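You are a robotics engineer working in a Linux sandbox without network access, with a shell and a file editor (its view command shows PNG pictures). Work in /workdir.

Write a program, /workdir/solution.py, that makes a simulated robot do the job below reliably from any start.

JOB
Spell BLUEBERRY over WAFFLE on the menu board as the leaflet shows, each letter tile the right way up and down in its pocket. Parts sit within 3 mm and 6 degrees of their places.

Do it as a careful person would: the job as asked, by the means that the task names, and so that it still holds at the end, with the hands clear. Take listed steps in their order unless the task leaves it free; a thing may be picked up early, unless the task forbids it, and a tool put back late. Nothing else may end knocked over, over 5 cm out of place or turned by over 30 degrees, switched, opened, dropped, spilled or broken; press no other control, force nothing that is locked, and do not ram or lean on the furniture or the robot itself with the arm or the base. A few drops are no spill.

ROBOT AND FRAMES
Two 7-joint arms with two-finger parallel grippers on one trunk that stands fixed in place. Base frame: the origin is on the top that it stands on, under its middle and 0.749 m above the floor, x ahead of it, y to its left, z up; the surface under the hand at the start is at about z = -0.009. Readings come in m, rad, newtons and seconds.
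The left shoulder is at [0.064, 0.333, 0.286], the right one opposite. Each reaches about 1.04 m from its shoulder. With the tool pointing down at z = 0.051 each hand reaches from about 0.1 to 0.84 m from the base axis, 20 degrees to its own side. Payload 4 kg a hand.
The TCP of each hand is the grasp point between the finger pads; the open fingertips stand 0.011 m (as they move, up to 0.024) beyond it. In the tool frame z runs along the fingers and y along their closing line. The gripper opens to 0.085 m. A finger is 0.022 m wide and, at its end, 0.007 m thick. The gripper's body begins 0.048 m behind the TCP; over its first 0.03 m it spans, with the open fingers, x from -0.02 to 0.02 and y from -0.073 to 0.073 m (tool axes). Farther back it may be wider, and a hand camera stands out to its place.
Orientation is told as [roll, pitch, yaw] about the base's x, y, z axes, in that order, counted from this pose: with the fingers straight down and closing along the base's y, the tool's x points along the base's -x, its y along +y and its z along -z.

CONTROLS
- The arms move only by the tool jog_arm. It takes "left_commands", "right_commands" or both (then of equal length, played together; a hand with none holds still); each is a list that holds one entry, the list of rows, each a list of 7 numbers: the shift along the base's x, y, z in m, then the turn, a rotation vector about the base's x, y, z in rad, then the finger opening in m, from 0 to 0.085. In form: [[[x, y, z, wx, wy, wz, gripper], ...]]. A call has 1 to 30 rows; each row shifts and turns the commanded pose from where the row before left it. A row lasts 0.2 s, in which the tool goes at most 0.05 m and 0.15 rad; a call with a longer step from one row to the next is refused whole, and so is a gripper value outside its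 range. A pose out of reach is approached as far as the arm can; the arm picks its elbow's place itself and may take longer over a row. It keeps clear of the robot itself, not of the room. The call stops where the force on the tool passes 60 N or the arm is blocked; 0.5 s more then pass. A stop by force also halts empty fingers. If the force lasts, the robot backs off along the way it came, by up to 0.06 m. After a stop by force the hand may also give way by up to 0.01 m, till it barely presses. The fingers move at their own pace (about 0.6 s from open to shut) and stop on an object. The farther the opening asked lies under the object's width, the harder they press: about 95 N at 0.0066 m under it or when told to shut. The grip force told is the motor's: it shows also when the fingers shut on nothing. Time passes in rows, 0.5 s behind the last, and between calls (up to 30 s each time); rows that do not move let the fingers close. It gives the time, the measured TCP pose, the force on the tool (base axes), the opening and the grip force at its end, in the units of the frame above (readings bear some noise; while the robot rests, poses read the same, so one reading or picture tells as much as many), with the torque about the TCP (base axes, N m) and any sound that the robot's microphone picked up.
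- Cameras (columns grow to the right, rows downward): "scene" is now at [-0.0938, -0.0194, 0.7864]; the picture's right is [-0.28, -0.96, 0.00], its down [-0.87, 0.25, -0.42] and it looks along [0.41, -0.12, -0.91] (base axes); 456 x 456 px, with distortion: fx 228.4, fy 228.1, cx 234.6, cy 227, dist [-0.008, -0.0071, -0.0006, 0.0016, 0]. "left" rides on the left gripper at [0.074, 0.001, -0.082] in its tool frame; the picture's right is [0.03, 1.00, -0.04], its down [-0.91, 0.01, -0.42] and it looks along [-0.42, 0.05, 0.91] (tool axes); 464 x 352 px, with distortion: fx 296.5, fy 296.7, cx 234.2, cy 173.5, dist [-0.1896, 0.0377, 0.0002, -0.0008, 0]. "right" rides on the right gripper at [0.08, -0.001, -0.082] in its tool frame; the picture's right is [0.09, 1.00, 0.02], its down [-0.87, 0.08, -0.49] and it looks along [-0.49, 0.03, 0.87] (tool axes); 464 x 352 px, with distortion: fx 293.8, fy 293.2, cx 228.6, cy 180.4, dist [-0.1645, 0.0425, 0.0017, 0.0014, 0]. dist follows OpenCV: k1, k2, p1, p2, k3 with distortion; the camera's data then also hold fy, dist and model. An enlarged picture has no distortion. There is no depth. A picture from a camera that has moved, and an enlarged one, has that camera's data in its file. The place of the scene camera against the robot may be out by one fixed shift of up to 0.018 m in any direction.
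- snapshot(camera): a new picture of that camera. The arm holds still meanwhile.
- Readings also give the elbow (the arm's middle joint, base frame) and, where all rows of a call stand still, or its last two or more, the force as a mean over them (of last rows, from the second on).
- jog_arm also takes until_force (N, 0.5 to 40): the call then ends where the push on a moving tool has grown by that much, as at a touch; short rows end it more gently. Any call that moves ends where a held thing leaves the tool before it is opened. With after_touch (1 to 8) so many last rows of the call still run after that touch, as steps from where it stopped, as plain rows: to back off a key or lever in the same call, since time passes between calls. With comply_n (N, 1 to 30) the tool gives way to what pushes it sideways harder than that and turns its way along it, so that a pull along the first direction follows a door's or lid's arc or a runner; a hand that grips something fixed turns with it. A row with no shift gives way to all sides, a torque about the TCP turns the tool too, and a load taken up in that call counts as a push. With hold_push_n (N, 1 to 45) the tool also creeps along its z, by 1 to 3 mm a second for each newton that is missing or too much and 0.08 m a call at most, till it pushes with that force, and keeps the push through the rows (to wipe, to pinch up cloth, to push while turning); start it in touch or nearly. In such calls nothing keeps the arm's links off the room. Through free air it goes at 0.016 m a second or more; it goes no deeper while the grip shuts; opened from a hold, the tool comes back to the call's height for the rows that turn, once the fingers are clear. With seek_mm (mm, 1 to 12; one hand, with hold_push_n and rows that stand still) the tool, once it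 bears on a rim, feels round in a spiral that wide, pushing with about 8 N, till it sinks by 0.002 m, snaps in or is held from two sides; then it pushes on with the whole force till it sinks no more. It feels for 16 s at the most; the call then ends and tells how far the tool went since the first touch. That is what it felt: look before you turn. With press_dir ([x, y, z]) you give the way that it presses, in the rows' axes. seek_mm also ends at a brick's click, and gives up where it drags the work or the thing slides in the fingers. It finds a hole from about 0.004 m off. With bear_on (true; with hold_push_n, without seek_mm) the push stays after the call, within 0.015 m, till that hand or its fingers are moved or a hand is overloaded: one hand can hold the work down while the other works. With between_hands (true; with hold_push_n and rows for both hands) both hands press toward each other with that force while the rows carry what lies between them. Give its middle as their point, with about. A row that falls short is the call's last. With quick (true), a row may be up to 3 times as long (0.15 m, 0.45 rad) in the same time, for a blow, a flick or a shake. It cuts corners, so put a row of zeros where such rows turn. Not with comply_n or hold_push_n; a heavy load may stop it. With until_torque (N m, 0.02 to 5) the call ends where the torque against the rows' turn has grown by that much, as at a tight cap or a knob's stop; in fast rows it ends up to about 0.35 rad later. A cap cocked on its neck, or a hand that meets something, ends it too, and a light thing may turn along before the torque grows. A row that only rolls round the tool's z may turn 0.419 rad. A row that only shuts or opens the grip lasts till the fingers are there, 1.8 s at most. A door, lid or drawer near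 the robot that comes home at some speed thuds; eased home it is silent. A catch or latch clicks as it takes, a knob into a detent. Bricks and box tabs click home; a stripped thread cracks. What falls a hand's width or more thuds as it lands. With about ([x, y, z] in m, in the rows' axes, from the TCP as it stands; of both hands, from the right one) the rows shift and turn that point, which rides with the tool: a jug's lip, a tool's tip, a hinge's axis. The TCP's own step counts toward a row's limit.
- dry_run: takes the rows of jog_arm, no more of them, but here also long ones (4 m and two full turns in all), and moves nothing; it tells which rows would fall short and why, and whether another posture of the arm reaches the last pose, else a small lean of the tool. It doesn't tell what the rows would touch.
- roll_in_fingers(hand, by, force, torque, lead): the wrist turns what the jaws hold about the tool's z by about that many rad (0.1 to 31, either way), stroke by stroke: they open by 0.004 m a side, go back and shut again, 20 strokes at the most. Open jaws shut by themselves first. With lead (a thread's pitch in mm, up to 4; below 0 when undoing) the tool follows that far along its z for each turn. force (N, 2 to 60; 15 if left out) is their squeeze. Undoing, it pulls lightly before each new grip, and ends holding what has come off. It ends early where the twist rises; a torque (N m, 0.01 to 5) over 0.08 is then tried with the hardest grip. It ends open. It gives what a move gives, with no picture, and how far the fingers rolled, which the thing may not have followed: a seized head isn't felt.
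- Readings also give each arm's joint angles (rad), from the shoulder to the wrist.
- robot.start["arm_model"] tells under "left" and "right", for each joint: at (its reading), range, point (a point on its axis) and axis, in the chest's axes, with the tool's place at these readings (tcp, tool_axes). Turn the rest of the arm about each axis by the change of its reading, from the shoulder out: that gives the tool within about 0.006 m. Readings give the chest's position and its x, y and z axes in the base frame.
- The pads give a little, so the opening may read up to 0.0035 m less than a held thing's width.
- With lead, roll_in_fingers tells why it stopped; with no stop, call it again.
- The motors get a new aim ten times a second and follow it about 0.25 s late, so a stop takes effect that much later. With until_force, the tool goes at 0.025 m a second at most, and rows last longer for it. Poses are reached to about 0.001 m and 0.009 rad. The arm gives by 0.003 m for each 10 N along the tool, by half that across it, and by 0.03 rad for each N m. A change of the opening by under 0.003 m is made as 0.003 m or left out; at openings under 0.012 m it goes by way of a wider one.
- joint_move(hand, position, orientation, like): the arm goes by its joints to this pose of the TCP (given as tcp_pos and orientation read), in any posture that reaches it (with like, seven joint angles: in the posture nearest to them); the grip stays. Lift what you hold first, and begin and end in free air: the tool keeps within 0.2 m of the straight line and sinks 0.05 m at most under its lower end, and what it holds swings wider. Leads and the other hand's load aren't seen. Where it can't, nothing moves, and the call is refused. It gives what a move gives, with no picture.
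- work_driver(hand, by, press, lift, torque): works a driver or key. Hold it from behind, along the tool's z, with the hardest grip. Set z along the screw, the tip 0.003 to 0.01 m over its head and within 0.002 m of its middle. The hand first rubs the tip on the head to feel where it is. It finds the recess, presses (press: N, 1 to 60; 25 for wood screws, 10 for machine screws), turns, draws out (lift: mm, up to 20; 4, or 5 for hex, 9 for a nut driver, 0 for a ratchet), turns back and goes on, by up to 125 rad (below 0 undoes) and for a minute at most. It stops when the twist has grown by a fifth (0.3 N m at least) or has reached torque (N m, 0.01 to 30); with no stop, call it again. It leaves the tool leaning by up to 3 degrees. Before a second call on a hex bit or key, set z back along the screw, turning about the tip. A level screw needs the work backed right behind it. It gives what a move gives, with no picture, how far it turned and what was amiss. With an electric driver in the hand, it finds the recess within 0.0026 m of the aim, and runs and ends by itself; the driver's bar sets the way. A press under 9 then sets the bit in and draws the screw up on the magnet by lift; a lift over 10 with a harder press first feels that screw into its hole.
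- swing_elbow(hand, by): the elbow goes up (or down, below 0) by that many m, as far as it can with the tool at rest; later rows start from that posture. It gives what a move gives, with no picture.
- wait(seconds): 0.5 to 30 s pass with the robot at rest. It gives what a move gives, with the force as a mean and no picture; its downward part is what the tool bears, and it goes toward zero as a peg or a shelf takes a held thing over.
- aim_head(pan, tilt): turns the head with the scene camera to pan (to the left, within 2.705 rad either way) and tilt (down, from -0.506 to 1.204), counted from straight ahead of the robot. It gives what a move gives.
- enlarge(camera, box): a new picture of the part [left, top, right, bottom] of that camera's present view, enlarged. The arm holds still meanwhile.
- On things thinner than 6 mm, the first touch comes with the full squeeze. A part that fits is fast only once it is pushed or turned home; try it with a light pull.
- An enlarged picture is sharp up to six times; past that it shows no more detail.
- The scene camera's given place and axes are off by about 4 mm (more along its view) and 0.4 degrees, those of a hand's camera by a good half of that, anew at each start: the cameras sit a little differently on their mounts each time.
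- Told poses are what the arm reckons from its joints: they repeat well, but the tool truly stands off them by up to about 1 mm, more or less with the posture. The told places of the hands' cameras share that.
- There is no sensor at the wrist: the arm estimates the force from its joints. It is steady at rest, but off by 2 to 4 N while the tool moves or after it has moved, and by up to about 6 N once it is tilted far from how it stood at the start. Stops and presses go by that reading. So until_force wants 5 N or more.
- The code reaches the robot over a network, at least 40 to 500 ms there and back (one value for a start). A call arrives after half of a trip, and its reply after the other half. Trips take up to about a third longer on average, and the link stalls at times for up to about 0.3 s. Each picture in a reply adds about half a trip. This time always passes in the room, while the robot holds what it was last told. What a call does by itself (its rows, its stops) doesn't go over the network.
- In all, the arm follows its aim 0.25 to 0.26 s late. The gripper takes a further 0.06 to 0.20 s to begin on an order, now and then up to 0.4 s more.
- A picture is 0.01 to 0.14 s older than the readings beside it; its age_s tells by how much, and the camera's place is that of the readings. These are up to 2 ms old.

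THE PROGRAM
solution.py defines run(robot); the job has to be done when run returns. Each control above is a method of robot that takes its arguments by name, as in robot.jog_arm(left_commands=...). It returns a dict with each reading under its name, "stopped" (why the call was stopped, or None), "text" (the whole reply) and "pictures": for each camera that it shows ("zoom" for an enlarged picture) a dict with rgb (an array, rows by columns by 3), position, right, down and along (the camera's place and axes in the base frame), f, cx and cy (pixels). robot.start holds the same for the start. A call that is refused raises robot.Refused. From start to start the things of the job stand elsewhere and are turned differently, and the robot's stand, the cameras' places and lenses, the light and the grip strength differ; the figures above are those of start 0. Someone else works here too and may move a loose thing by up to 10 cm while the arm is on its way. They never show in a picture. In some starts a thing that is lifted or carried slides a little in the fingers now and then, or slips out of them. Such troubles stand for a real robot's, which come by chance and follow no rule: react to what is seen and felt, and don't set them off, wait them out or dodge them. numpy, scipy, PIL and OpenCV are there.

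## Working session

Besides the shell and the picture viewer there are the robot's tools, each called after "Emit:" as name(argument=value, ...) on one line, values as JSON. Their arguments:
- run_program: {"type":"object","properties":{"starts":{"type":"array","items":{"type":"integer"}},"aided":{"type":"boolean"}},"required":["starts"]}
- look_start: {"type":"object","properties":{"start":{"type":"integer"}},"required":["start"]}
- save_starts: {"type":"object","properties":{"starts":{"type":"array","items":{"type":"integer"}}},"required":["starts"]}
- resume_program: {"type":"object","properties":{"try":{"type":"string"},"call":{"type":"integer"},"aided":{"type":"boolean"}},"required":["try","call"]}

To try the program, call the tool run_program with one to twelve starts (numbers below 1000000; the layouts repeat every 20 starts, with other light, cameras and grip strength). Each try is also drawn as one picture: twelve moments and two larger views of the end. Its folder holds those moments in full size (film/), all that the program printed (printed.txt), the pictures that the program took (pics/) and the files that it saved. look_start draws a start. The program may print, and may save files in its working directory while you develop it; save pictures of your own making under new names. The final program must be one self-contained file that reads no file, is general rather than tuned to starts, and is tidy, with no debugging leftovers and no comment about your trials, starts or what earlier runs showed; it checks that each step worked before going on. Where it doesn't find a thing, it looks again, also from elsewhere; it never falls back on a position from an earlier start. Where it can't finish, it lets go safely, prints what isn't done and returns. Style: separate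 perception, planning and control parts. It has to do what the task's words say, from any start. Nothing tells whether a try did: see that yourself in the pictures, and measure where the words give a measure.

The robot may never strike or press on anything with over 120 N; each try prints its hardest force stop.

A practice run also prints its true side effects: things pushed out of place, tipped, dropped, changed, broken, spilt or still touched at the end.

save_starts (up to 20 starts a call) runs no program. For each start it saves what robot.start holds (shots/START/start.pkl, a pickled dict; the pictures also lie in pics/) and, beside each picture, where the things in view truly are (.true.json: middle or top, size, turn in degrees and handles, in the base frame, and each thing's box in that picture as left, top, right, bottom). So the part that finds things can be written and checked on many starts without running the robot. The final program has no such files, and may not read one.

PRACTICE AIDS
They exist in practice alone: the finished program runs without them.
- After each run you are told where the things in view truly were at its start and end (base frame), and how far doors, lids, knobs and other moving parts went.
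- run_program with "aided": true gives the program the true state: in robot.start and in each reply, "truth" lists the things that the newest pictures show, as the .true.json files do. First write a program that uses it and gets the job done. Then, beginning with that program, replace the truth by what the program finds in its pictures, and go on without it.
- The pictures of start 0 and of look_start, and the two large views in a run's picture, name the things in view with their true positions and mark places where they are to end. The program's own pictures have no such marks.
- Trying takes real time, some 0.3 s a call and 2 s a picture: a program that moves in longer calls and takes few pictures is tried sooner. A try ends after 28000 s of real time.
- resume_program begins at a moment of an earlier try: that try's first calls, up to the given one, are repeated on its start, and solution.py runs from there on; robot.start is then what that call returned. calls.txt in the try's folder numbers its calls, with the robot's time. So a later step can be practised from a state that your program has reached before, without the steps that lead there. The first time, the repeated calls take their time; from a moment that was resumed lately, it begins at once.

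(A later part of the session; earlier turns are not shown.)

```bash
cd /workdir && ls -la . src dev runs && cat build.sh && wc -l src/*.py && cat src/10_head.py src/20_geometry.py src/25_robot.py
```

```text
.:
total 120
drwxr-xr-x  9 agent agent  4096 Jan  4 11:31 .
drwxr-xr-x 22 root  root   4096 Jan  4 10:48 ..
-rwxr-xr-x  1 agent agent   151 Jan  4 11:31 build.sh
drwxr-xr-x  2 agent agent  4096 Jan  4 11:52 dev
drwxr-xr-x  2 agent agent  4096 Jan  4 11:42 my
drwxr-xr-x  2 agent agent  4096 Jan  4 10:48 pics
drwxr-xr-x 12 agent agent  4096 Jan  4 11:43 runs
drwxr-xr-x 32 agent agent  4096 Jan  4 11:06 shots
-rw-r--r--  1 agent agent 80708 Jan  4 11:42 solution.py
drwxr-xr-x  2 agent agent  4096 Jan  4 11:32 src
drwxr-xr-x  3 agent agent  4096 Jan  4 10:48 start0

dev:
total 100
drwxr-xr-x 2 agent agent 4096 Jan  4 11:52 .
drwxr-xr-x 9 agent agent 4096 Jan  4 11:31 ..
-rw-r--r-- 1 agent agent 5172 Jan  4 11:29 10_head_orig.txt
-rw-r--r-- 1 agent agent 2238 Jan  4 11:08 base.py
-rw-r--r-- 1 agent agent 2590 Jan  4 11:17 collect.py
-rw-r--r-- 1 agent agent 2184 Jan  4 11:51 io_.py
-rw-r--r-- 1 agent agent 1317 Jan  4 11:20 k1.py
-rw-r--r-- 1 agent agent 1458 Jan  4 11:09 m1.py
-rw-r--r-- 1 agent agent 3930 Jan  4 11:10 m2.py
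-rw-r--r-- 1 agent agent 4222 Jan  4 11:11 m3.py
-rw-r--r-- 1 agent agent 1910 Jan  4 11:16 m4.py
-rw-r--r-- 1 agent agent  729 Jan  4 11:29 setglyphs.py
-rw-r--r-- 1 agent agent  840 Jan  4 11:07 sheet.py
-rw-r--r-- 1 agent agent  508 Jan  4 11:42 show.py
-rw-r--r-- 1 agent agent 2718 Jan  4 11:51 spy.py
-rw-r--r-- 1 agent agent  259 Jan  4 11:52 sub.py
-rw-r--r-- 1 agent agent 1990 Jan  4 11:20 t1.py
-rw-r--r-- 1 agent agent 1199 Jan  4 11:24 t2.py
-rw-r--r-- 1 agent agent 2433 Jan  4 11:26 t3.py
-rw-r--r-- 1 agent agent 1375 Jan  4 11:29 t4.py
-rw-r--r-- 1 agent agent 2961 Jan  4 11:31 t5.py
-rw-r--r-- 1 agent agent  571 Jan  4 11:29 truths.py
-rw-r--r-- 1 agent agent 1010 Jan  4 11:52 why.py

runs:
total 48
drwxr-xr-x 12 agent agent 4096 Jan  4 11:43 .
drwxr-xr-x  9 agent agent 4096 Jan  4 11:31 ..
drwxr-xr-x  3 agent agent 4096 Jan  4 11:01 002_start1
drwxr-xr-x  4 agent agent 4096 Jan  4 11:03 003_start0
drwxr-xr-x  4 agent agent 4096 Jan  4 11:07 005_start3
drwxr-xr-x  4 agent agent 4096 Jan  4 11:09 006_start3
drwxr-xr-x  4 agent agent 4096 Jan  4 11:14 007_start3
drwxr-xr-x  4 agent agent 4096 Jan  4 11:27 008_start15
drwxr-xr-x  4 agent agent 4096 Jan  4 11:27 008_start19
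drwxr-xr-x  4 agent agent 4096 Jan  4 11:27 008_start2
drwxr-xr-x  4 agent agent 4096 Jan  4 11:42 009_start11
drwxr-xr-x  4 agent agent 4096 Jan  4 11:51 010_start11

src:
total 108
drwxr-xr-x 2 agent agent  4096 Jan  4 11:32 .
drwxr-xr-x 9 agent agent  4096 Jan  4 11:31 ..
-rw-r--r-- 1 agent agent  5138 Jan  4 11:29 10_head.py
-rw-r--r-- 1 agent agent  2491 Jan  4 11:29 20_geometry.py
-rw-r--r-- 1 agent agent  4481 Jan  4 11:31 25_robot.py
-rw-r--r-- 1 agent agent  8079 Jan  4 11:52 30_view.py
-rw-r--r-- 1 agent agent  7316 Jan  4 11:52 31_tiles.py
-rw-r--r-- 1 agent agent  6199 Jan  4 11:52 32_board.py
-rw-r--r-- 1 agent agent  2912 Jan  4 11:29 33_calibrate.py
-rw-r--r-- 1 agent agent  9450 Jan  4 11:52 34_world.py
-rw-r--r-- 1 agent agent  7171 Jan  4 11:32 40_routes.py
-rw-r--r-- 1 agent agent  9307 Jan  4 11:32 41_moves.py
-rw-r--r-- 1 agent agent  5200 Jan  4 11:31 50_arms.py
-rw-r--r-- 1 agent agent 11754 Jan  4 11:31 51_job.py
#!/bin/bash
cd /workdir && cat src/*.py dev/spy.py > solution.py && python3 -c "import ast;ast.parse(open('solution.py').read())" && wc -l solution.py
   98 src/10_head.py
   94 src/20_geometry.py
   89 src/25_robot.py
  162 src/30_view.py
  153 src/31_tiles.py
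  124 src/32_board.py
   60 src/33_calibrate.py
  192 src/34_world.py
  148 src/40_routes.py
  177 src/41_moves.py
  125 src/50_arms.py
  264 src/51_job.py
 1686 total
"""Spell BLUEBERRY over WAFFLE with letter tiles on the menu board.

Parts, in this order:
  shapes      what the tiles, the board and the leaflet look like
  geometry    poses and solids
  perception  pictures -> poses of things, and a map that keeps them
  planning    map -> grasps, routes and viewpoints that are clear and in reach
  control     moving the arms, and the job itself, step by checked step

Poses are 4 x 4 matrices in the base frame; lengths are in m unless marked MM.
"""
import itertools
from collections import Counter, namedtuple
from functools import lru_cache

import cv2
import numpy as np
from scipy.ndimage import gaussian_filter1d
from scipy.optimize import least_squares
from scipy.spatial import ConvexHull
from scipy.spatial.transform import Rotation

# =============================================================================
# Shapes
# =============================================================================
# Nominal sizes. The whole set is some percent larger or smaller; that scale is
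# measured. In a thing's own frame x runs along the writing, y up the letters
# and z out of the face.

MM = 0.001
WORDS = ("BLUEBERRY", "WAFFLE")
SPELLING = "".join(WORDS)  # also the leaflet's order of work

TILE = np.array([32, 40, 18]) * MM  # origin: middle of the lettered face
TILE_MIDDLE = np.array([0, 0, -TILE[2] / 2])

BOARD = np.array([380, 210, 22]) * MM  # origin: middle of the slate's surface
SLATE_HEIGHT = 16 * MM
FRAME_WIDTH = 8 * MM
RIM_HEIGHT = 6 * MM
RIM_OUTER = np.array([19.5, 23.5]) * MM  # half sizes
RIM_INNER = np.array([16.4, 20.4]) * MM
RIM_CHAMFER = np.array([1.25, 1.45]) * MM  # wide, deep
POCKETS = np.array([
    [(i - (len(word) - 1) / 2) * 2 * RIM_OUTER[0], row, 0]
    for word, row in zip(WORDS, (18 * MM, -52 * MM)) for i in range(len(word))])

# The leaflet stands like a tent. Its corners in widths, from the middle of its front foot.
LEAFLET = np.array([(x, y, z) for x in (-0.5, 0.5) for y, z in ((0, 0), (0.36, 0.635), (0.46, 0))])

# Letter outlines in mm, ink to the left of the line; "|" begins a hole.
# K, P and T are known only so that they are not taken for other letters.
GLYPHS = {
    "A": "-13.2,-14.6 -7.9,-14.6 -4.7,-6.5 4.7,-6.5 7.9,-14.6 13.2,-14.6 1.8,14.6 -1.8,14.6"
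         "| 2.7,-1.5 -2.7,-1.5 0,5.5",
    "B": "-10.1,-14.4 0,-14.4 4.4,-13.7 7.8,-11.8 9.5,-9.2 10.1,-6.2 9.5,-3.5 8.1,-1.2 5,1.1"
         " 6.5,2.7 7.4,4.5 7.7,6.8 7.1,9.6 5.5,12 2.6,13.8 -1.5,14.4 -10.1,14.4"
         "| -0.7,-2.3 1.6,-2.6 3.2,-3.4 4.2,-4.5 4.5,-6.3 3.8,-8.2 2.2,-9.1 -0.1,-9.4 -4.7,-9.4"
         " -4.7,-2.3"
         "| -2.1,9.4 0.1,9 1.2,8.4 2,7.3 2,5 1.4,3.7 -0.6,2.9 -4.7,2.6 -4.7,9.4",
    "E": "-8.7,-14.4 8.7,-14.4 8.7,-9.4 -3.3,-9.4 -3.3,-2.4 7.9,-2.4 7.9,2.6 -3.3,2.6 -3.3,9.4"
         " 8.3,9.4 8.3,14.4 -8.7,14.4",
    "F": "-8,14.4 -8,-14.4 -2.6,-14.4 -2.6,-1.7 8,-1.7 8,3.3 -2.6,3.3 -2.6,9.4 8,9.4 8,14.4",
    "K": "-13.1,-14.5 -7.6,-14.5 -7.6,-1.9 5.5,-14.5 13.1,-14.5 -2.7,0.8 10,14.5 3,14.5 -7.6,3.1"
         " -7.6,14.5 -13.1,14.5",
    "L": "-8.9,-14.4 8.9,-14.4 8.9,-9.4 -3.4,-9.4 -3.4,14.4 -8.9,14.4",
    "P": "-0.1,14.4 -9.3,14.4 -9.3,-14.4 -3.9,-14.4 -3.9,-2.7 -0.1,-2.7 3.3,-2.1 6.8,-0.2"
         " 8.8,2.6 9.3,5.8 8.8,9 7.1,11.8 4,13.8"
         "| -0.6,9.3 2.2,8.9 3.5,7.3 3.8,5.9 3.4,3.9 1.4,2.5 -3.9,2.3 -3.9,9.3",
    "R": "-11.6,-14.5 -6,-14.5 -6,-2.5 -4.9,-2.5 -3,-3.1 -0.7,-5.5 5.2,-14.5 11.6,-14.5 4.3,-3.3"
         " 2.2,-0.9 4.6,1.4 5.6,3.6 5.9,5.8 5.3,9.3 3.4,11.9 0,13.9 -4.5,14.5 -11.6,14.5"
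         "| -2.1,9.4 -0.3,8.3 0.2,6.3 0,4.9 -0.7,3.6 -2.2,2.7 -6,2.4 -6,9.5",
    "T": "-12.1,9.4 -2.7,9.4 -2.7,-14.4 2.7,-14.4 2.7,9.4 12.1,9.4 12.1,14.4 -12.1,14.4",
    "U": "7.1,14.6 7.1,-2.8 6.8,-5.3 5.8,-7.2 4.4,-8.4 2.3,-9.2 0,-9.5 -2.3,-9.2 -4.4,-8.4"
         " -5.8,-7.2 -6.8,-5.3 -7.1,-2.8 -7.1,14.6 -12.5,14.6 -12.5,-3 -11.7,-7.9 -9.1,-11.6"
         " -4.7,-14 0,-14.6 4.7,-14 9.1,-11.6 11.7,-7.9 12.5,-3 12.5,14.6",
    "W": "-6.2,-14.7 -5.2,-14.7 0,6.6 5.2,-14.7 6.2,-14.7 13.1,14.7 9.8,14.7 5.6,-2.7 1.4,14.7"
         " -1.4,14.7 -5.6,-2.7 -9.8,14.7 -13.1,14.7",
    "Y": "6.9,14.5 0,5.5 -6.9,14.5 -13.2,14.5 -2.6,0.6 -2.6,-14.5 2.6,-14.5 2.6,0.6 13.2,14.5",
}

# Straight edges of the board's heading in mm, paint to the left of the line.
HEADING = (
    "-100.7,80.4 -100.7,69.5 | -93.7,85 -104.5,85 | -96.6,69.2 -96.6,80.4 | -71.9,83.9 -71.9,69.5"
    "| -70.9,68.2 -65,68.2 | -67.9,72.7 -67.9,80.2 | -63.7,84.9 -70.6,84.9 | -50.5,83.9 -55.8,69.4"
    "| -40.7,71.7 -45,83.4 | -40.6,84 -35.9,76.3 | -35.4,74.7 -35.4,69.3 | -31.3,69.5 -31.3,74.5"
    "| -30.8,76.1 -26.9,82.7 | 19.8,83.7 19.8,70 | 27.4,84.9 20.8,84.9 | 35.7,83.9 35.7,69.6"
    "| 47.2,84.9 36.9,84.9 | 38.6,68.2 48.4,68.2 | 68.4,83.3 68.4,69.8 | 72.4,69.9 72.4,83.2"
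    "| 79.9,83.9 74.6,69.5 | 89.8,70.7 85.2,83.5 | 92,83.7 92,69.5 | 95.9,72.5 95.9,83.3"
    "| 93,68.2 103.3,68.2 | 103.3,71.4 96.9,71.4")


def outlines(text):
    """The lines of a GLYPHS entry or of HEADING as arrays of (x, y) in m."""
    return [np.array([point.split(",") for point in line.split()], float) * MM
            for line in text.split("|")]


# =============================================================================
# Geometry
# =============================================================================

UP = np.array([0.0, 0.0, 1.0])
TOOL_DOWN = np.diag([-1.0, 1.0, -1.0])
SIDES = ("left", "right")


def unit(v):
    return v / np.maximum(np.linalg.norm(v, axis=-1, keepdims=True), 1e-12)


def wrap(angle):
    return (angle + np.pi) % (2 * np.pi) - np.pi


def bearing(angle):
    return np.array([np.cos(angle), np.sin(angle), 0.0])


def turn(rotvec):
    return Rotation.from_rotvec(rotvec).as_matrix()


def frame(position=(0, 0, 0), axes=np.eye(3)):
    pose = np.eye(4)
    pose[:3, :3], pose[:3, 3] = axes, position
    return pose


def flat(x, y, z, yaw):
    return frame((x, y, z), turn(UP * yaw))


def inverse(pose):
    return frame(-pose[:3, 3] @ pose[:3, :3], pose[:3, :3].T)


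def apply(pose, points):
    return np.asarray(points) @ pose[:3, :3].T + pose[:3, 3]


def shifted(pose, by):
    return frame(pose[:3, 3] + by, pose[:3, :3])


def at_height(pose, z):
    return shifted(pose, UP * (z - pose[2, 3]))


def yaw_of(pose):
    return np.arctan2(pose[1, 0] - pose[0, 1], pose[0, 0] + pose[1, 1])


def tilt_of(pose):
    return np.arccos(np.clip(pose[2, 2], -1, 1))


def step_between(a, b):
    """Shift and rotation vector, in base axes, that lead from pose a to pose b."""
    return b[:3, 3] - a[:3, 3], Rotation.from_matrix(b[:3, :3] @ a[:3, :3].T).as_rotvec()


def near(a, b, distance, angle):
    shift, rotvec = step_between(a, b)
    return np.linalg.norm(shift) < distance and np.linalg.norm(rotvec) < angle


def corners(half):
    return np.array(list(itertools.product((-1, 1), repeat=3))) * half


class Box(namedtuple("Box", "pose half")):
    def distance(self, points):
        over = np.abs(apply(inverse(self.pose), points)) - self.half
        return np.linalg.norm(np.maximum(over, 0), axis=-1) + np.minimum(over.max(axis=-1), 0)

    def corners(self):
        return apply(self.pose, corners(self.half))


class Capsule(namedtuple("Capsule", "start end radius")):
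    def distance(self, points):
        axis = self.end - self.start
        along = np.clip((points - self.start) @ axis / (axis @ axis), 0, 1)
        return np.linalg.norm(points - self.start - along[..., None] * axis, axis=-1) - self.radius


class Convex(namedtuple("Convex", "planes")):
    def distance(self, points):
        return (points @ self.planes[:, :3].T + self.planes[:, 3]).max(axis=-1)


# =============================================================================
# Geometry: the robot's own shape
# =============================================================================
# Balls are rows of x, y, z and radius.

FULL_OPENING = 0.085
PAD = np.array([22, 7.5, 37]) * MM
CAMERA_PLACE = np.array([0.078, 0, -0.082])  # in the tool frame, near enough for planning
CAMERA_AXIS = np.array([-0.45, 0, 0.89])
WRIST_BALLS = np.array([(0, 0, z, 0.041) for z in (-0.09, -0.11, -0.13)]
                       + [(0, 0, z, 0.05) for z in np.linspace(-0.16, -0.31, 6)]
                       + [(0.05, y, -0.158, 0.027) for y in (-0.03, 0, 0.03)]
                       + [(*CAMERA_PLACE, 0.022), (0.06, 0, -0.115, 0.025)])
HEAD_POST = (Capsule(np.array([0, 0, 0.0]), np.array([0, 0, 0.10]), 0.065),
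             Capsule(np.array([0, 0, 0.10]), np.array([-0.16, 0, 0.83]), 0.04))
HEAD_POST_BALLS = np.concatenate([
    np.c_[np.linspace(part.start, part.end, 20), np.full(20, 0.6 * part.radius)] for part in HEAD_POST])


def fingertip(opening):
    """How far the fingers stand beyond the TCP."""
    return np.interp(opening, (0.01, 0.03, 0.04, 0.05, 0.07, 0.085),
                     (0.0243, 0.0239, 0.0229, 0.0212, 0.0165, 0.011))


def hand_balls(opening):
    """The fingers and their links, in the tool frame."""
    tip, inner, thick = fingertip(opening), opening / 2, PAD[1] / 2
    balls = [(x, inner + y, tip, 0) for x in np.linspace(-0.5, 0.5, 7) * PAD[0] for y in (0, PAD[1])]
    balls += [(x, inner + thick, tip - z, thick) for z in np.linspace(thick, PAD[2], 7)
              for x in np.linspace(-1, 1, 4) * (PAD[0] / 2 - thick)]
    balls += [(0, inner + 0.007, tip - 0.018, 0.007), (0, inner + 0.01, tip - 0.029, 0.01),
              (0, inner + 0.011, tip - 0.042, 0.014), (0, inner + 0.016, tip - 0.055, 0.017),
              (0, inner / 2 + 0.032, -0.06, 0.02), (0, 0.052, -0.085, 0.02)]
    return np.r_[balls, np.array(balls) * [1, -1, 1, 1]]


def placed(pose, balls):
    return np.c_[apply(pose, balls[:, :3]), balls[:, 3]]


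Posture = namedtuple("Posture", "angles tool joints jacobian")


class Chain:
    """The joints of one arm."""

    def __init__(self, model, chest):
        self.zero = np.array(model["at"])
        self.limits = np.array(model["range"])
        self.points = apply(chest, model["point"])
        self.axes = unit(np.array(model["axis"]) @ chest[:3, :3].T)
        tool_axes = Rotation.from_matrix(np.array(model["tool_axes"]).T).as_matrix()
        self.tool = chest @ frame(model["tcp"], tool_axes)
        self.foot = self.points[0] * [1, 1, 0]
        self.hand_length = np.linalg.norm(self.tool[:3, 3] - self.points[5])
        self.stand = (Box(frame(self.foot), np.array([0.056, 0.056, 0.008])),
                      Capsule(self.foot - (0.035, 0, 0), self.foot - (0.035, 0, -0.08), 0.042),
                      Capsule(self.foot, self.foot + 0.28 * UP, 0.048),
                      Capsule(self.foot + 0.27 * UP, self.foot + 0.4 * UP, 0.075))

    def posture(self, angles):
        pose, joints, axes = np.eye(4), [], []
        turns = turn(self.axes * (angles - self.zero)[:, None])
        for point, axis, axis_turn in zip(self.points, self.axes, turns):
            joints.append(apply(pose, point))
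            axes.append(pose[:3, :3] @ axis)
            pose = pose @ frame(point - axis_turn @ point, axis_turn)
        tool, joints, axes = pose @ self.tool, np.array(joints), np.array(axes)
        return Posture(angles, tool, joints, np.c_[np.cross(axes, tool[:3, 3] - joints), axes].T)

    def reach(self, posture, tool, steps=2):
        """The posture that gives this tool pose with the least motion, as the robot picks it."""
        for _ in range(steps):
            jacobian, error = posture.jacobian, np.concatenate(step_between(posture.tool, tool))
            change = jacobian.T @ np.linalg.solve(jacobian @ jacobian.T + 1e-5 * np.eye(6), error)
            posture = self.posture(posture.angles + np.clip(change, -0.5, 0.5))
        return posture

    def slack(self, angles):
        """How far the joints are from their nearest limit."""
        return min((angles - self.limits[:, 0]).min(), (self.limits[:, 1] - angles).min())

    def link_balls(self, posture):
        knees = np.r_[[self.foot], posture.joints[[1, 3, 5]]]
        points = np.concatenate([np.linspace(a, b, 14) for a, b in zip(knees, knees[1:])])
        return np.c_[points, np.full(len(points), 0.052)]
```

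```bash
cd /workdir && cat src/30_view.py src/31_tiles.py src/32_board.py src/33_calibrate.py
```

```text
# =============================================================================
# Perception: pictures and edges
# =============================================================================

class View:
    """A picture with its camera model.

    `fix` corrects the camera's told pose; `robot_balls` are the robot's parts that may be in view.
    """

    def __init__(self, camera, picture, fix, robot_balls):
        self.camera = camera
        self.rgb = np.asarray(picture["rgb"], np.float32)
        self.grey = cv2.GaussianBlur(cv2.cvtColor(self.rgb, cv2.COLOR_RGB2GRAY), (0, 0), 0.6)
        self.size = np.array(self.grey.shape[::-1])
        self.focal = np.array([picture["f"], picture.get("fy", picture["f"])], float)
        self.centre = np.array([picture["cx"], picture["cy"]], float)
        self.dist = np.array(picture.get("dist", np.zeros(5)), float)
        axes = np.column_stack([picture["right"], picture["down"], picture["along"]])
        self.told = frame(picture["position"], Rotation.from_matrix(axes).as_matrix())
        self.pose = self.told @ fix
        self.covered = np.zeros(self.grey.shape, np.uint8)
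        local = apply(inverse(self.pose), robot_balls[:, :3])
        distances = np.linalg.norm(local, axis=1)
        for k in np.nonzero(local[:, 2] > 0.58 * distances)[0]:
            radius = self.focal[0] * robot_balls[k, 3] / local[k, 2] + 3
            cv2.circle(self.covered, self.project(robot_balls[k, :3]).astype(int), int(radius), 1, -1)

    @property
    def eye(self):
        return self.pose[:3, 3]

    def project(self, points):
        local = apply(inverse(self.pose), points)
        xy = local[..., :2] / np.maximum(local[..., 2:], 0.005)
        x, y = xy[..., 0], xy[..., 1]
        k1, k2, p1, p2, k3 = self.dist
        r2 = np.minimum(x * x + y * y, 2.0)
        radial = 1 + r2 * (k1 + r2 * (k2 + r2 * k3))
        bent = np.stack([x * radial + 2 * p1 * x * y + p2 * (r2 + 2 * x * x),
                         y * radial + 2 * p2 * x * y + p1 * (r2 + 2 * y * y)], axis=-1)
        return bent * self.focal + self.centre

    def ideal(self, pixels):
        """Pixels as points of the plane z = 1 before the camera."""
        (fx, fy), (cx, cy) = self.focal, self.centre
        matrix = np.array([[fx, 0, cx], [0, fy, cy], [0, 0, 1]])
        pixels = np.array(pixels, float).reshape(-1, 1, 2)
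        return cv2.undistortPointsIter(pixels, matrix, self.dist, None, None, (1, 20, 0))[:, 0]

    def on_level(self, pixels, z):
        """Where the pixels' rays meet the level z."""
        rays = np.insert(self.ideal(pixels), 2, 1, axis=1) @ self.pose[:3, :3].T
        return self.eye + rays * ((z - self.eye[2]) / np.minimum(rays[:, 2:], -1e-3))

    def pixel_size(self, point):
        return max((point - self.eye) @ self.pose[:3, 2], 0.02) / self.focal[0]

    def cover(self, boxes):
        """Mask of what the robot and these boxes hide."""
        mask = self.covered.copy()
        for box in boxes:
            points = box.corners()
            if ((points - self.eye) @ self.pose[:3, 2]).min() > 0.005:
                pixels = np.clip(self.project(points), -5000, 5000).astype(np.int32)
                cv2.fillConvexPoly(mask, cv2.convexHull(pixels), 1)
                cv2.polylines(mask, [cv2.convexHull(pixels)], True, 1, 7)
        return mask

    def shows(self, points, border=2, covered=None):
        pixels = self.project(points)
        inside = ((pixels > border) & (pixels < self.size - 1 - border)).all(axis=-1)
        inside &= (points - self.eye) @ self.pose[:3, 2] > 0.02
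        at = np.clip(np.round(pixels), 0, self.size - 1).astype(int)
        covered = self.covered if covered is None else covered
        return inside & (covered[at[..., 1], at[..., 0]] == 0)


def sample(image, pixels):
    """Values of an image at a 2-d array of pixels."""
    return cv2.remap(image, pixels.astype(np.float32), None, cv2.INTER_LINEAR,
                     borderMode=cv2.BORDER_REPLICATE)


def grid(half_x, half_y, step):
    """Points (x, y, 0) in rows of y, symmetric about the origin."""
    xs, ys = (step * np.arange(-int(half / step), int(half / step) + 1) for half in (half_x, half_y))
    return np.stack([*np.meshgrid(xs, ys), np.zeros((len(ys), len(xs)))], axis=-1)


def standardised(values):
    return unit(values - values.mean(axis=-1, keepdims=True))


def along_line(start, end, step, trim=0.0):
    """Points on a line of the plane z = 0, and the direction to its left at each."""
    length = np.linalg.norm(end - start)
    way = (end - start) / length
    count = max(0, int((length - 2 * trim) / step + 1))
    points = (start + end) / 2 + np.outer((np.arange(count) - (count - 1) / 2) * step, way)
    return np.c_[points, np.zeros(count)], np.tile([-way[1], way[0], 0], (count, 1))


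def joined(parts):
    return tuple(np.concatenate(part) for part in zip(*parts))


def find_edges(image, pixels, across, reach):
    """For each pixel: how far along `across` the image falls most steeply, and how steeply."""
    steps = np.arange(-np.ceil(reach.max()) - 2, np.ceil(reach.max()) + 2.1, 0.5)
    profiles = sample(image, pixels[:, None] + steps[:, None] * across[:, None])
    fall = -2 * gaussian_filter1d(profiles, 1.2, axis=1, order=1, mode="nearest")
    favour = np.where(np.abs(steps) <= reach[:, None], 1 - 0.4 * (steps / reach[:, None]) ** 2, 0)
    merit = fall * favour * (fall >= np.roll(fall, 1, 1)) * (fall >= np.roll(fall, -1, 1))
    best = np.clip(merit.argmax(axis=1), 1, len(steps) - 2)
    before, peak, after = (fall[np.arange(len(best)), best + k] for k in (-1, 0, 1))
    between = 0.25 * (before - after) / np.minimum(before - 2 * peak + after, -1e-6)
    return steps[best] + np.clip(between, -0.5, 0.5), np.where(merit.max(axis=1) > 0, peak, 0)


Fit = namedtuple("Fit", "pose points met")  # the edge points in view, and which of them were met


def fit_edges(view, pose, scale, edges, reaches, freedom, covered=None):
    """Move a thing's pose until its edges lie on those of the picture.

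    `edges` holds points of the thing and, in its face, the way to the dark side of each.
    `reaches` are the search widths of the passes. `freedom` is how far the pose may be off:
    three shifts and three turns in the thing's own axes.
    """
    stiffness = np.diag((0.25 / np.r_[freedom, 0.5]) ** 2)
    moved = np.zeros(7)  # the seventh unknown is how far blur widens the bright side, in pixels
    fit = Fit(pose, np.zeros((1, 3)), np.zeros(1, bool))
    for reach in reaches:
        shown = view.shows(apply(pose, edges[0] * scale), 3, covered)
        if shown.sum() < 12:
            break
        points, dark = edges[0][shown] * scale, edges[1][shown]
        pixels = view.project(apply(pose, points))
        motion = np.stack([view.project(apply(pose, points + d)) - pixels
                           for d in np.eye(3) * 1e-5], axis=2) / 1e-5
        along = np.einsum("nij,nj->ni", motion, np.cross(dark, UP))
        across = unit(along[:, ::-1] * [1, -1])
        across *= np.sign(np.einsum("ni,nij,nj->n", across, motion, dark))[:, None]
        slope = np.einsum("ni,nij->nj", across, motion)
        pixels_per_m = np.einsum("nj,nj->n", slope, dark)
        offset, strength = find_edges(view.grey, pixels, across,
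                                      np.clip(reach * pixels_per_m, 1.5, 30))
        clear = strength > max(1.2, 0.2 * np.median(strength))
        tolerance = np.maximum(0.7, 0.3 * reach * pixels_per_m)
        jacobian = np.c_[slope, np.cross(points, slope), np.ones(len(points))]
        moved[6], step = 0, np.zeros(7)
        for _ in range(6):
            weighted = jacobian.T * clear / (1 + ((offset - jacobian @ step) / tolerance) ** 2) ** 2
            step = np.linalg.solve(weighted @ jacobian + stiffness,
                                   weighted @ offset - stiffness @ moved)
        moved += step
        pose = pose @ frame(step[:3], turn(step[3:6]))
        fit = Fit(pose, points / scale, clear & (np.abs(offset - jacobian @ step) < 1.5 * tolerance))
    return fit


# =============================================================================
# Perception: tiles
# =============================================================================

Reading = namedtuple("Reading", "letter pose match")

INK_GRID = grid(30 * MM, 30 * MM, 0.25 * MM)
FACE_GRID = grid(14 * MM, 18 * MM, 1 * MM)
SHAPE_GRID = grid(2.4, 2.4, 0.2)[..., :2]  # in standard deviations of the ink
LYING = (0.01, 0.01, 1e-6, 1e-6, 1e-6, 0.3)
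LEVEL = (0.01, 0.01, 0.02, 5e-4, 5e-4, 0.3)
FREE = (0.01, 0.01, 0.02, 0.3, 0.3, 0.3)


@lru_cache(None)
def glyph_edges(letter):
    return joined(along_line(a, b, 0.7 * MM, min(1.0 * MM, 0.3 * np.linalg.norm(b - a)))
                  for line in outlines(GLYPHS[letter]) for a, b in zip(line, np.roll(line, -1, 0)))


@lru_cache(None)
def glyph_ink(letter):
    ink = np.zeros(INK_GRID.shape[:2], np.uint8)
    lines = [np.round(ink_pixels(line) * 16).astype(np.int32) for line in outlines(GLYPHS[letter])]
    cv2.fillPoly(ink, lines, 1, shift=4)
    return cv2.GaussianBlur(ink.astype(np.float32), (0, 0), 3)


def ink_pixels(points):
    return (points[..., :2] - INK_GRID[0, 0, :2]) / (0.25 * MM)


def spread(points):
    """The mean of 2-d points, and the matrix that gives a round cloud their spread."""
    values, vectors = np.linalg.eigh(np.cov(points.T))
    return points.mean(axis=0), vectors * np.sqrt(np.maximum(values, 1e-12)) @ vectors.T


@lru_cache(None)
def glyph_shapes():
    """Every letter at every turn, stretched to a round spread so that slant drops out."""
    shapes, entries = [], []
    for letter in GLYPHS:
        mean, stretch = spread(INK_GRID[glyph_ink(letter) > 0.5][:, :2])
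        for angle in np.radians(np.arange(0, 360, 4)):
            to_face = stretch @ turn(UP * angle)[:2, :2]
            shapes.append(-sample(glyph_ink(letter), ink_pixels(mean + SHAPE_GRID @ to_face.T)))
            entries.append((letter, mean, to_face))
    return standardised(np.reshape(shapes, (len(shapes), -1))), entries


def dark_spots(view, top):
    """Dark patches of about a letter's size with a bright edge all round: (mask, points)."""
    spots = []
    for level in np.geomspace(30, 215, 16):
        count, labels, stats, _ = cv2.connectedComponentsWithStats(
            (view.grey < level).astype(np.uint8), connectivity=4)
        for k in np.nonzero(stats[1:count, 4] > 25)[0] + 1:
            x, y, w, h, area = stats[k]
            if min(x, y) < 2 or x + w > view.size[0] - 2 or y + h > view.size[1] - 2:
                continue
            rows, columns = np.nonzero(labels[y:y + h, x:x + w] == k)
            pixels = np.c_[columns + x, rows + y][::1 + area // 400]
            points = view.on_level(pixels, top)[:, :2]
            narrow, wide = np.sqrt(np.abs(np.linalg.eigvalsh(np.cov(points.T))))
            if not (2 * MM < narrow and 5.5 * MM < wide < 16 * MM):
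                continue
            mask = (labels == k).astype(np.uint8)
            width = 2 * int(1.5 + 0.05 * max(w, h)) + 1
            around = cv2.dilate(mask, np.ones((width, width), np.uint8)) > mask
            ink, white = np.percentile(view.grey[mask > 0], 20), np.median(view.grey[around])
            if white > 1.25 * ink + 8:
                spots.append((abs((level - ink) / (white - ink) - 0.6), mask, points))
    kept = []
    for _, mask, points in sorted(spots, key=lambda spot: spot[0]):
        if not any(np.linalg.norm(points.mean(0) - other.mean(0)) < 1.5 * MM for _, other in kept):
            kept.append((mask, points))
    return kept


def face_match(view, letter, pose, scale):
    """How well the picture shows this letter's face at this pose, up to 1, whatever the shading."""
    points = apply(pose, FACE_GRID * scale)
    shown = view.shows(points, 0)
    if shown.mean() < 0.6:
        return 0.0
    pair = np.c_[np.sqrt(sample(view.grey, view.project(points))[shown]),
                 -sample(glyph_ink(letter), ink_pixels(FACE_GRID))[shown]]
    slopes = FACE_GRID[shown] + UP
    seen, drawn = unit((pair - slopes @ np.linalg.lstsq(slopes, pair, rcond=None)[0]).T)
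    return float(seen @ drawn)


def fit_tile(view, letter, pose, scale, freedom):
    reaches = np.array([2.2, 1.5, 0.8, 0.5]) * MM
    pose = fit_edges(view, pose, scale, glyph_edges(letter), reaches, freedom).pose
    return Reading(letter, pose, face_match(view, letter, pose, scale))


def letter_guesses(view, mask, points, top):
    """The likeliest letters for a dark patch: (letter, four face points, where they lie)."""
    mean, stretch = spread(points)
    level = np.insert(mean + SHAPE_GRID @ stretch, 2, top, axis=-1)
    soft = cv2.GaussianBlur(mask.astype(np.float32), (0, 0), 0.04 * np.sqrt(mask.sum()) + 0.3)
    shapes, entries = glyph_shapes()
    scores = shapes @ standardised(-sample(soft, view.project(level)).ravel())
    by_letter = scores.reshape(len(GLYPHS), -1)
    peaks = ((by_letter >= np.roll(by_letter, 1, 1)) & (by_letter > np.roll(by_letter, -1, 1))).ravel()
    square = np.array([[-1, -1], [1, -1], [1, 1], [-1, 1]]) * 1.2
    for k in np.argsort(-scores * peaks)[:3]:
        if scores[k] > max(0.62, scores.max() - 0.12):
            letter, middle, to_face = entries[k]
            yield letter, middle + square @ to_face.T, mean + square @ stretch


def first_poses(view, face, seen, top):
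    """Poses that bring face points onto the points `seen` of the level `top`: flat, then slanted."""
    a, b = face - face.mean(axis=0), seen - seen.mean(axis=0)
    axes = turn(UP * np.arctan2((a[:, 0] * b[:, 1] - a[:, 1] * b[:, 0]).sum(), (a * b).sum()))
    poses = [frame(np.r_[seen.mean(axis=0) - axes[:2, :2] @ face.mean(axis=0), top], axes)]
    local = apply(inverse(view.pose), np.insert(seen, 2, top, axis=1))
    _, rotvecs, shifts, _ = cv2.solvePnPGeneric(
        np.insert(face, 2, 0, axis=1), np.ascontiguousarray(local[:, :2] / local[:, 2:]),
        np.eye(3), None, flags=cv2.SOLVEPNP_IPPE)
    return poses + [view.pose @ frame(shift.ravel(), turn(rotvec.ravel()))
                    for rotvec, shift in zip(rotvecs, shifts)
                    if np.isfinite(rotvec).all() and np.isfinite(shift).all()]


def read_tiles(view, top, scale):
    """All tiles whose letter the picture shows. `top` is about the height of their faces."""
    found = []
    for mask, points in dark_spots(view, top):
        readings = []
        for letter, face, seen in letter_guesses(view, mask, points, top):
            level, *slanted = first_poses(view, face * scale, seen, top)
            reading = fit_tile(view, letter, level, scale, LEVEL)
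            if view.pixel_size(level[:3, 3]) < 1.3 * MM:
                for pose in [reading.pose] + [pose for pose in slanted if tilt_of(pose) < 1.1]:
                    other = fit_tile(view, letter, pose, scale, FREE)
                    if other.match > max(reading.match + 0.008, 0.88):
                        reading = other
            readings.append(reading)
        found += [reading for reading in readings if reading.match > 0.82]
    kept = []
    for reading in sorted(found, key=lambda reading: -reading.match):
        ray = unit(reading.pose[:3, 3] - view.eye)
        if all(np.linalg.norm(np.cross(other.pose[:3, 3] - view.eye, ray)) > 12 * MM
               for other in kept):
            kept.append(reading)
    return kept


# =============================================================================
# Perception: board and leaflet
# =============================================================================

PLAN_STEP = 3 * MM
PLAN_GRID = grid(0.5, 1.05, PLAN_STEP) + [0.3, 0, 0]  # the table top within the arms' reach
BOARD_ANYWHERE = (0.02, 0.02, 0.05, 0.01, 0.01, 0.1)
BOARD_ON_TABLE = (0.02, 0.02, 1e-4, 3e-4, 3e-4, 0.1)


def board_edges(eye, filled):
    """Edges of the heading, of the filled pockets' letters, and of the rims as seen from `eye`."""
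    parts = [along_line(end, start, 1.5 * MM, 0.5 * MM) for start, end in outlines(HEADING)]
    for number in filled:
        points, dark = glyph_edges(SPELLING[number])
        parts.append((points[::6] + POCKETS[number] + TILE[2] * UP, dark[::6]))
    for (number, pocket), axis, sign in itertools.product(enumerate(POCKETS), (0, 1), (-1, 1)):
        out = sign * np.eye(3)[axis]
        line = pocket + np.outer(np.linspace(-0.8, 0.8, 14) * RIM_INNER[1 - axis], np.cross(UP, out))
        beyond = (eye - pocket) @ out
        shared = np.linalg.norm(POCKETS - pocket - 2 * RIM_OUTER[axis] * out, axis=1).min() < MM
        if beyond < RIM_OUTER[axis] and not shared:
            parts.append((line + RIM_OUTER[axis] * out + RIM_HEIGHT * UP, np.tile(out, (14, 1))))
        if beyond > RIM_INNER[axis] and number not in filled:
            edge = RIM_INNER[axis] * out + RIM_HEIGHT * UP
            slanted = (beyond - RIM_INNER[axis]) / eye[2] > RIM_CHAMFER[0] / RIM_CHAMFER[1]
            edge += RIM_CHAMFER[0] * out if slanted else -RIM_CHAMFER[1] * UP
            parts.append((line + edge, np.tile(-out, (14, 1))))
    return joined(parts)


def fit_board(view, pose, scale, rough, filled=(), covered=None):
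    edges = board_edges(apply(inverse(pose), view.eye) / scale, filled)
    reaches = np.array((8, 6, 4, 2.5, 1.5, 1) if rough else (4, 2.5, 1.5, 1)) * MM
    freedom = BOARD_ANYWHERE if rough else BOARD_ON_TABLE
    return fit_edges(view, pose, scale, edges, reaches, freedom, covered)


def board_pattern(brightness):
    """What marks the board in a plan: the dark slate, and thin bright lines."""
    smooth = cv2.GaussianBlur(brightness, (0, 0), 3)
    lines = cv2.GaussianBlur(brightness, (0, 0), 1) - smooth
    return np.dstack([np.tanh(3 * (0.6 - smooth)) * 0.4, np.tanh(8 * lines / (smooth + 0.1))])


@lru_cache(None)
def board_template(yaw, scale):
    points = apply(flat(0, 0, 0, -yaw), grid(0.25, 0.25, PLAN_STEP / 3))[..., :2] / scale

    def inside(middle, half):
        return (np.abs(points[..., 0] - middle[0]) < half[0]) & (np.abs(points[..., 1] - middle[1]) < half[1])

    slate = inside((0, 0), BOARD[:2] / 2 - FRAME_WIDTH)
    for pocket in POCKETS:
        slate &= inside(pocket, RIM_INNER) | ~inside(pocket, RIM_OUTER)
    brightness = cv2.resize(1 - 0.7 * slate.astype(np.float32), None, fx=1 / 3, fy=1 / 3,
                            interpolation=cv2.INTER_AREA)
    return board_pattern(brightness) * inside((0, 0), BOARD[:2] / 2)[1::3, 1::3, None]


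def board_guesses(view, level):
    """The likeliest poses of the board on about this level, best first."""
    points = PLAN_GRID + UP * level
    shown = view.shows(points)
    if shown.sum() < 1000:
        return []
    red = sample(view.rgb[..., 0], view.project(points))
    plan = board_pattern(red / np.median(red[shown])) * shown[..., None]
    x, y, width, height = cv2.boundingRect(shown.astype(np.uint8))
    plan, points = (a[y:y + height, x:x + width] for a in (plan, points))
    margin = len(board_template(0, 1)) // 2
    plan = np.pad(plan, ((margin, margin), (margin, margin), (0, 0)))
    guesses = []
    for yaw, scale in itertools.product(np.radians(np.arange(-180, 180, 3)), (0.96, 1.04)):
        scores = cv2.matchTemplate(plan, board_template(yaw, scale), cv2.TM_CCORR)
        place = points.reshape(-1, 3)[scores.argmax()]
        guesses.append((scores.max() / scale, flat(*place, yaw), scale))
    return [guess[1:] for guess in sorted(guesses, key=lambda guess: -guess[0])[:4]]


def find_board(view, level, scale):
    """The board's fit in a picture that shows a good part of it, else None."""
    fits = []
    for pose, seeming in board_guesses(view, level):
        pose = shifted(pose, (pose[:3, 3] - view.eye) * (scale / seeming - 1))
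        for slip in (-2, 0, 2):
            start = pose @ frame((slip * RIM_OUTER[0] * scale, 0, 0))
            fits.append(fit_board(view, start, scale, rough=True))
    return max(filter(is_certain, fits), key=lambda fit: fit.met.sum(), default=None)


def is_certain(fit):
    """The pockets repeat, so a fit is certain only where it meets the heading too."""
    heading = fit.met[fit.points[:, 2] == 0]
    return heading.sum() > 60 and heading.mean() > 0.65 and fit.met.mean() > 0.45


def find_leaflet(view, board, table, scale):
    """The leaflet's corners, from its foot: a long line from coloured table to grey paper."""
    greyness = (view.rgb.min(axis=2) + 5) / (view.rgb.max(axis=2) + 5)
    best = (0, None, None, None)
    for yaw in yaw_of(board) + np.radians(np.arange(-35, 35.1, 0.5)):
        middle = apply(board, (0, BOARD[1] / 2 * scale + 0.07, 0))
        points = apply(flat(*middle[:2], table, yaw), grid(0.4, 0.09, 2 * MM))
        on_board = (np.abs(apply(inverse(board), points)) < BOARD * scale / 2)[..., :2].all(axis=-1)
        shown = view.shows(points)
        plan = sample(greyness, view.project(points))
        rise = np.clip(plan[4:] - plan[:-4], 0, 0.6) * (shown & ~on_board)[2:-2]
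        row = rise.sum(axis=1).argmax()
        if rise[row].sum() > best[0]:
            best = (rise[row].sum(), rise[row], shown[row + 2], points[row + 2])
    total, rise, shown, line = best
    if total < 15:
        return None
    gain = np.cumsum(rise - 0.35 * np.percentile(rise, 75))
    last = np.argmax(gain - np.minimum.accumulate(gain))
    first = np.argmin(gain[:last + 1])
    foot = line[last] - line[first]
    width = np.linalg.norm(foot)
    if width < 0.3 or not shown[max(first - 4, 0):last + 5].all():
        return None
    return apply(flat(*(line[first] + line[last]) / 2, np.arctan2(foot[1], foot[0])), LEAFLET * width)


# =============================================================================
# Perception: calibration
# =============================================================================

class Thing:
    """A tile (with its letter) or the board (without)."""

    def __init__(self, pose, letter=None):
        self.pose, self.letter = pose, letter
        self.pixel = np.inf  # the pixel size of the picture that gave the pose
        self.pocket = None  # the number of its own pocket, once it is seen to sit there


Sighting = namedtuple("Sighting", "thing camera told points ideal noise")


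def sighting(view, thing, pose, points, scale):
    """Where a view shows these points of a thing that lies flat on the table."""
    local = apply(inverse(view.pose) @ pose, points * scale)
    noise = np.hypot(0.4 / view.focal[0], 0.5 * MM / local[:, 2:])
    return Sighting(thing, view.camera, view.told, points, local[:, :2] / local[:, 2:], noise)


def calibrate(sightings, table, scale):
    """Camera fixes, table height, scale and poses of things that agree best with all sightings."""
    cameras = ("scene",) + SIDES
    things = list(dict.fromkeys(s.thing for s in sightings))
    counts = [len(s.points) for s in sightings]
    which = np.repeat([things.index(s.thing) for s in sightings], counts)
    camera = np.repeat([cameras.index(s.camera) for s in sightings], counts)
    told = np.repeat([s.told for s in sightings], counts, axis=0)
    points, ideal, noise = joined((s.points, s.ideal, s.noise) for s in sightings)
    heights = np.array([TILE[2] if thing.letter else SLATE_HEIGHT for thing in things])
    expected = np.r_[np.zeros(18), table, scale]
    leeway = np.r_[np.repeat([0.02, 0.015, 0.006, 0.01, 0.006, 0.01], 3), 0.03, 0.1]

    def unpack(x):
        fixes = np.array([frame(fix[:3], turn(fix[3:])) for fix in x[:18].reshape(3, 6)])
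        places = x[20:].reshape(-1, 3)
        poses = np.tile(np.eye(4), (len(things), 1, 1))
        poses[:, :3, :3] = turn(places[:, 2:] * UP)
        poses[:, :3, 3] = np.c_[places[:, :2], x[18] + heights * x[19]]
        return fixes, poses

    def misses(x):
        fixes, poses = unpack(x)
        eyes = told @ fixes[camera]
        seen = np.einsum("nij,nj->ni", poses[which, :3, :3], points * x[19]) + poses[which, :3, 3]
        local = np.einsum("ni,nij->nj", seen - eyes[:, :3, 3], eyes[:, :3, :3])
        return np.r_[((local[:, :2] / local[:, 2:] - ideal) / noise).ravel(),
                     (x[:20] - expected) / leeway]

    x = np.concatenate([expected] + [(*thing.pose[:2, 3], yaw_of(thing.pose)) for thing in things])
    for loss in ("soft_l1", "cauchy"):
        x = least_squares(misses, x, loss=loss, f_scale=2, x_scale="jac", max_nfev=30).x
    fixes, poses = unpack(x)
    note("calibrated", len(sightings), np.std(misses(x)), x[:20])
    return dict(zip(cameras, fixes)), x[18], x[19], dict(zip(things, poses))
```

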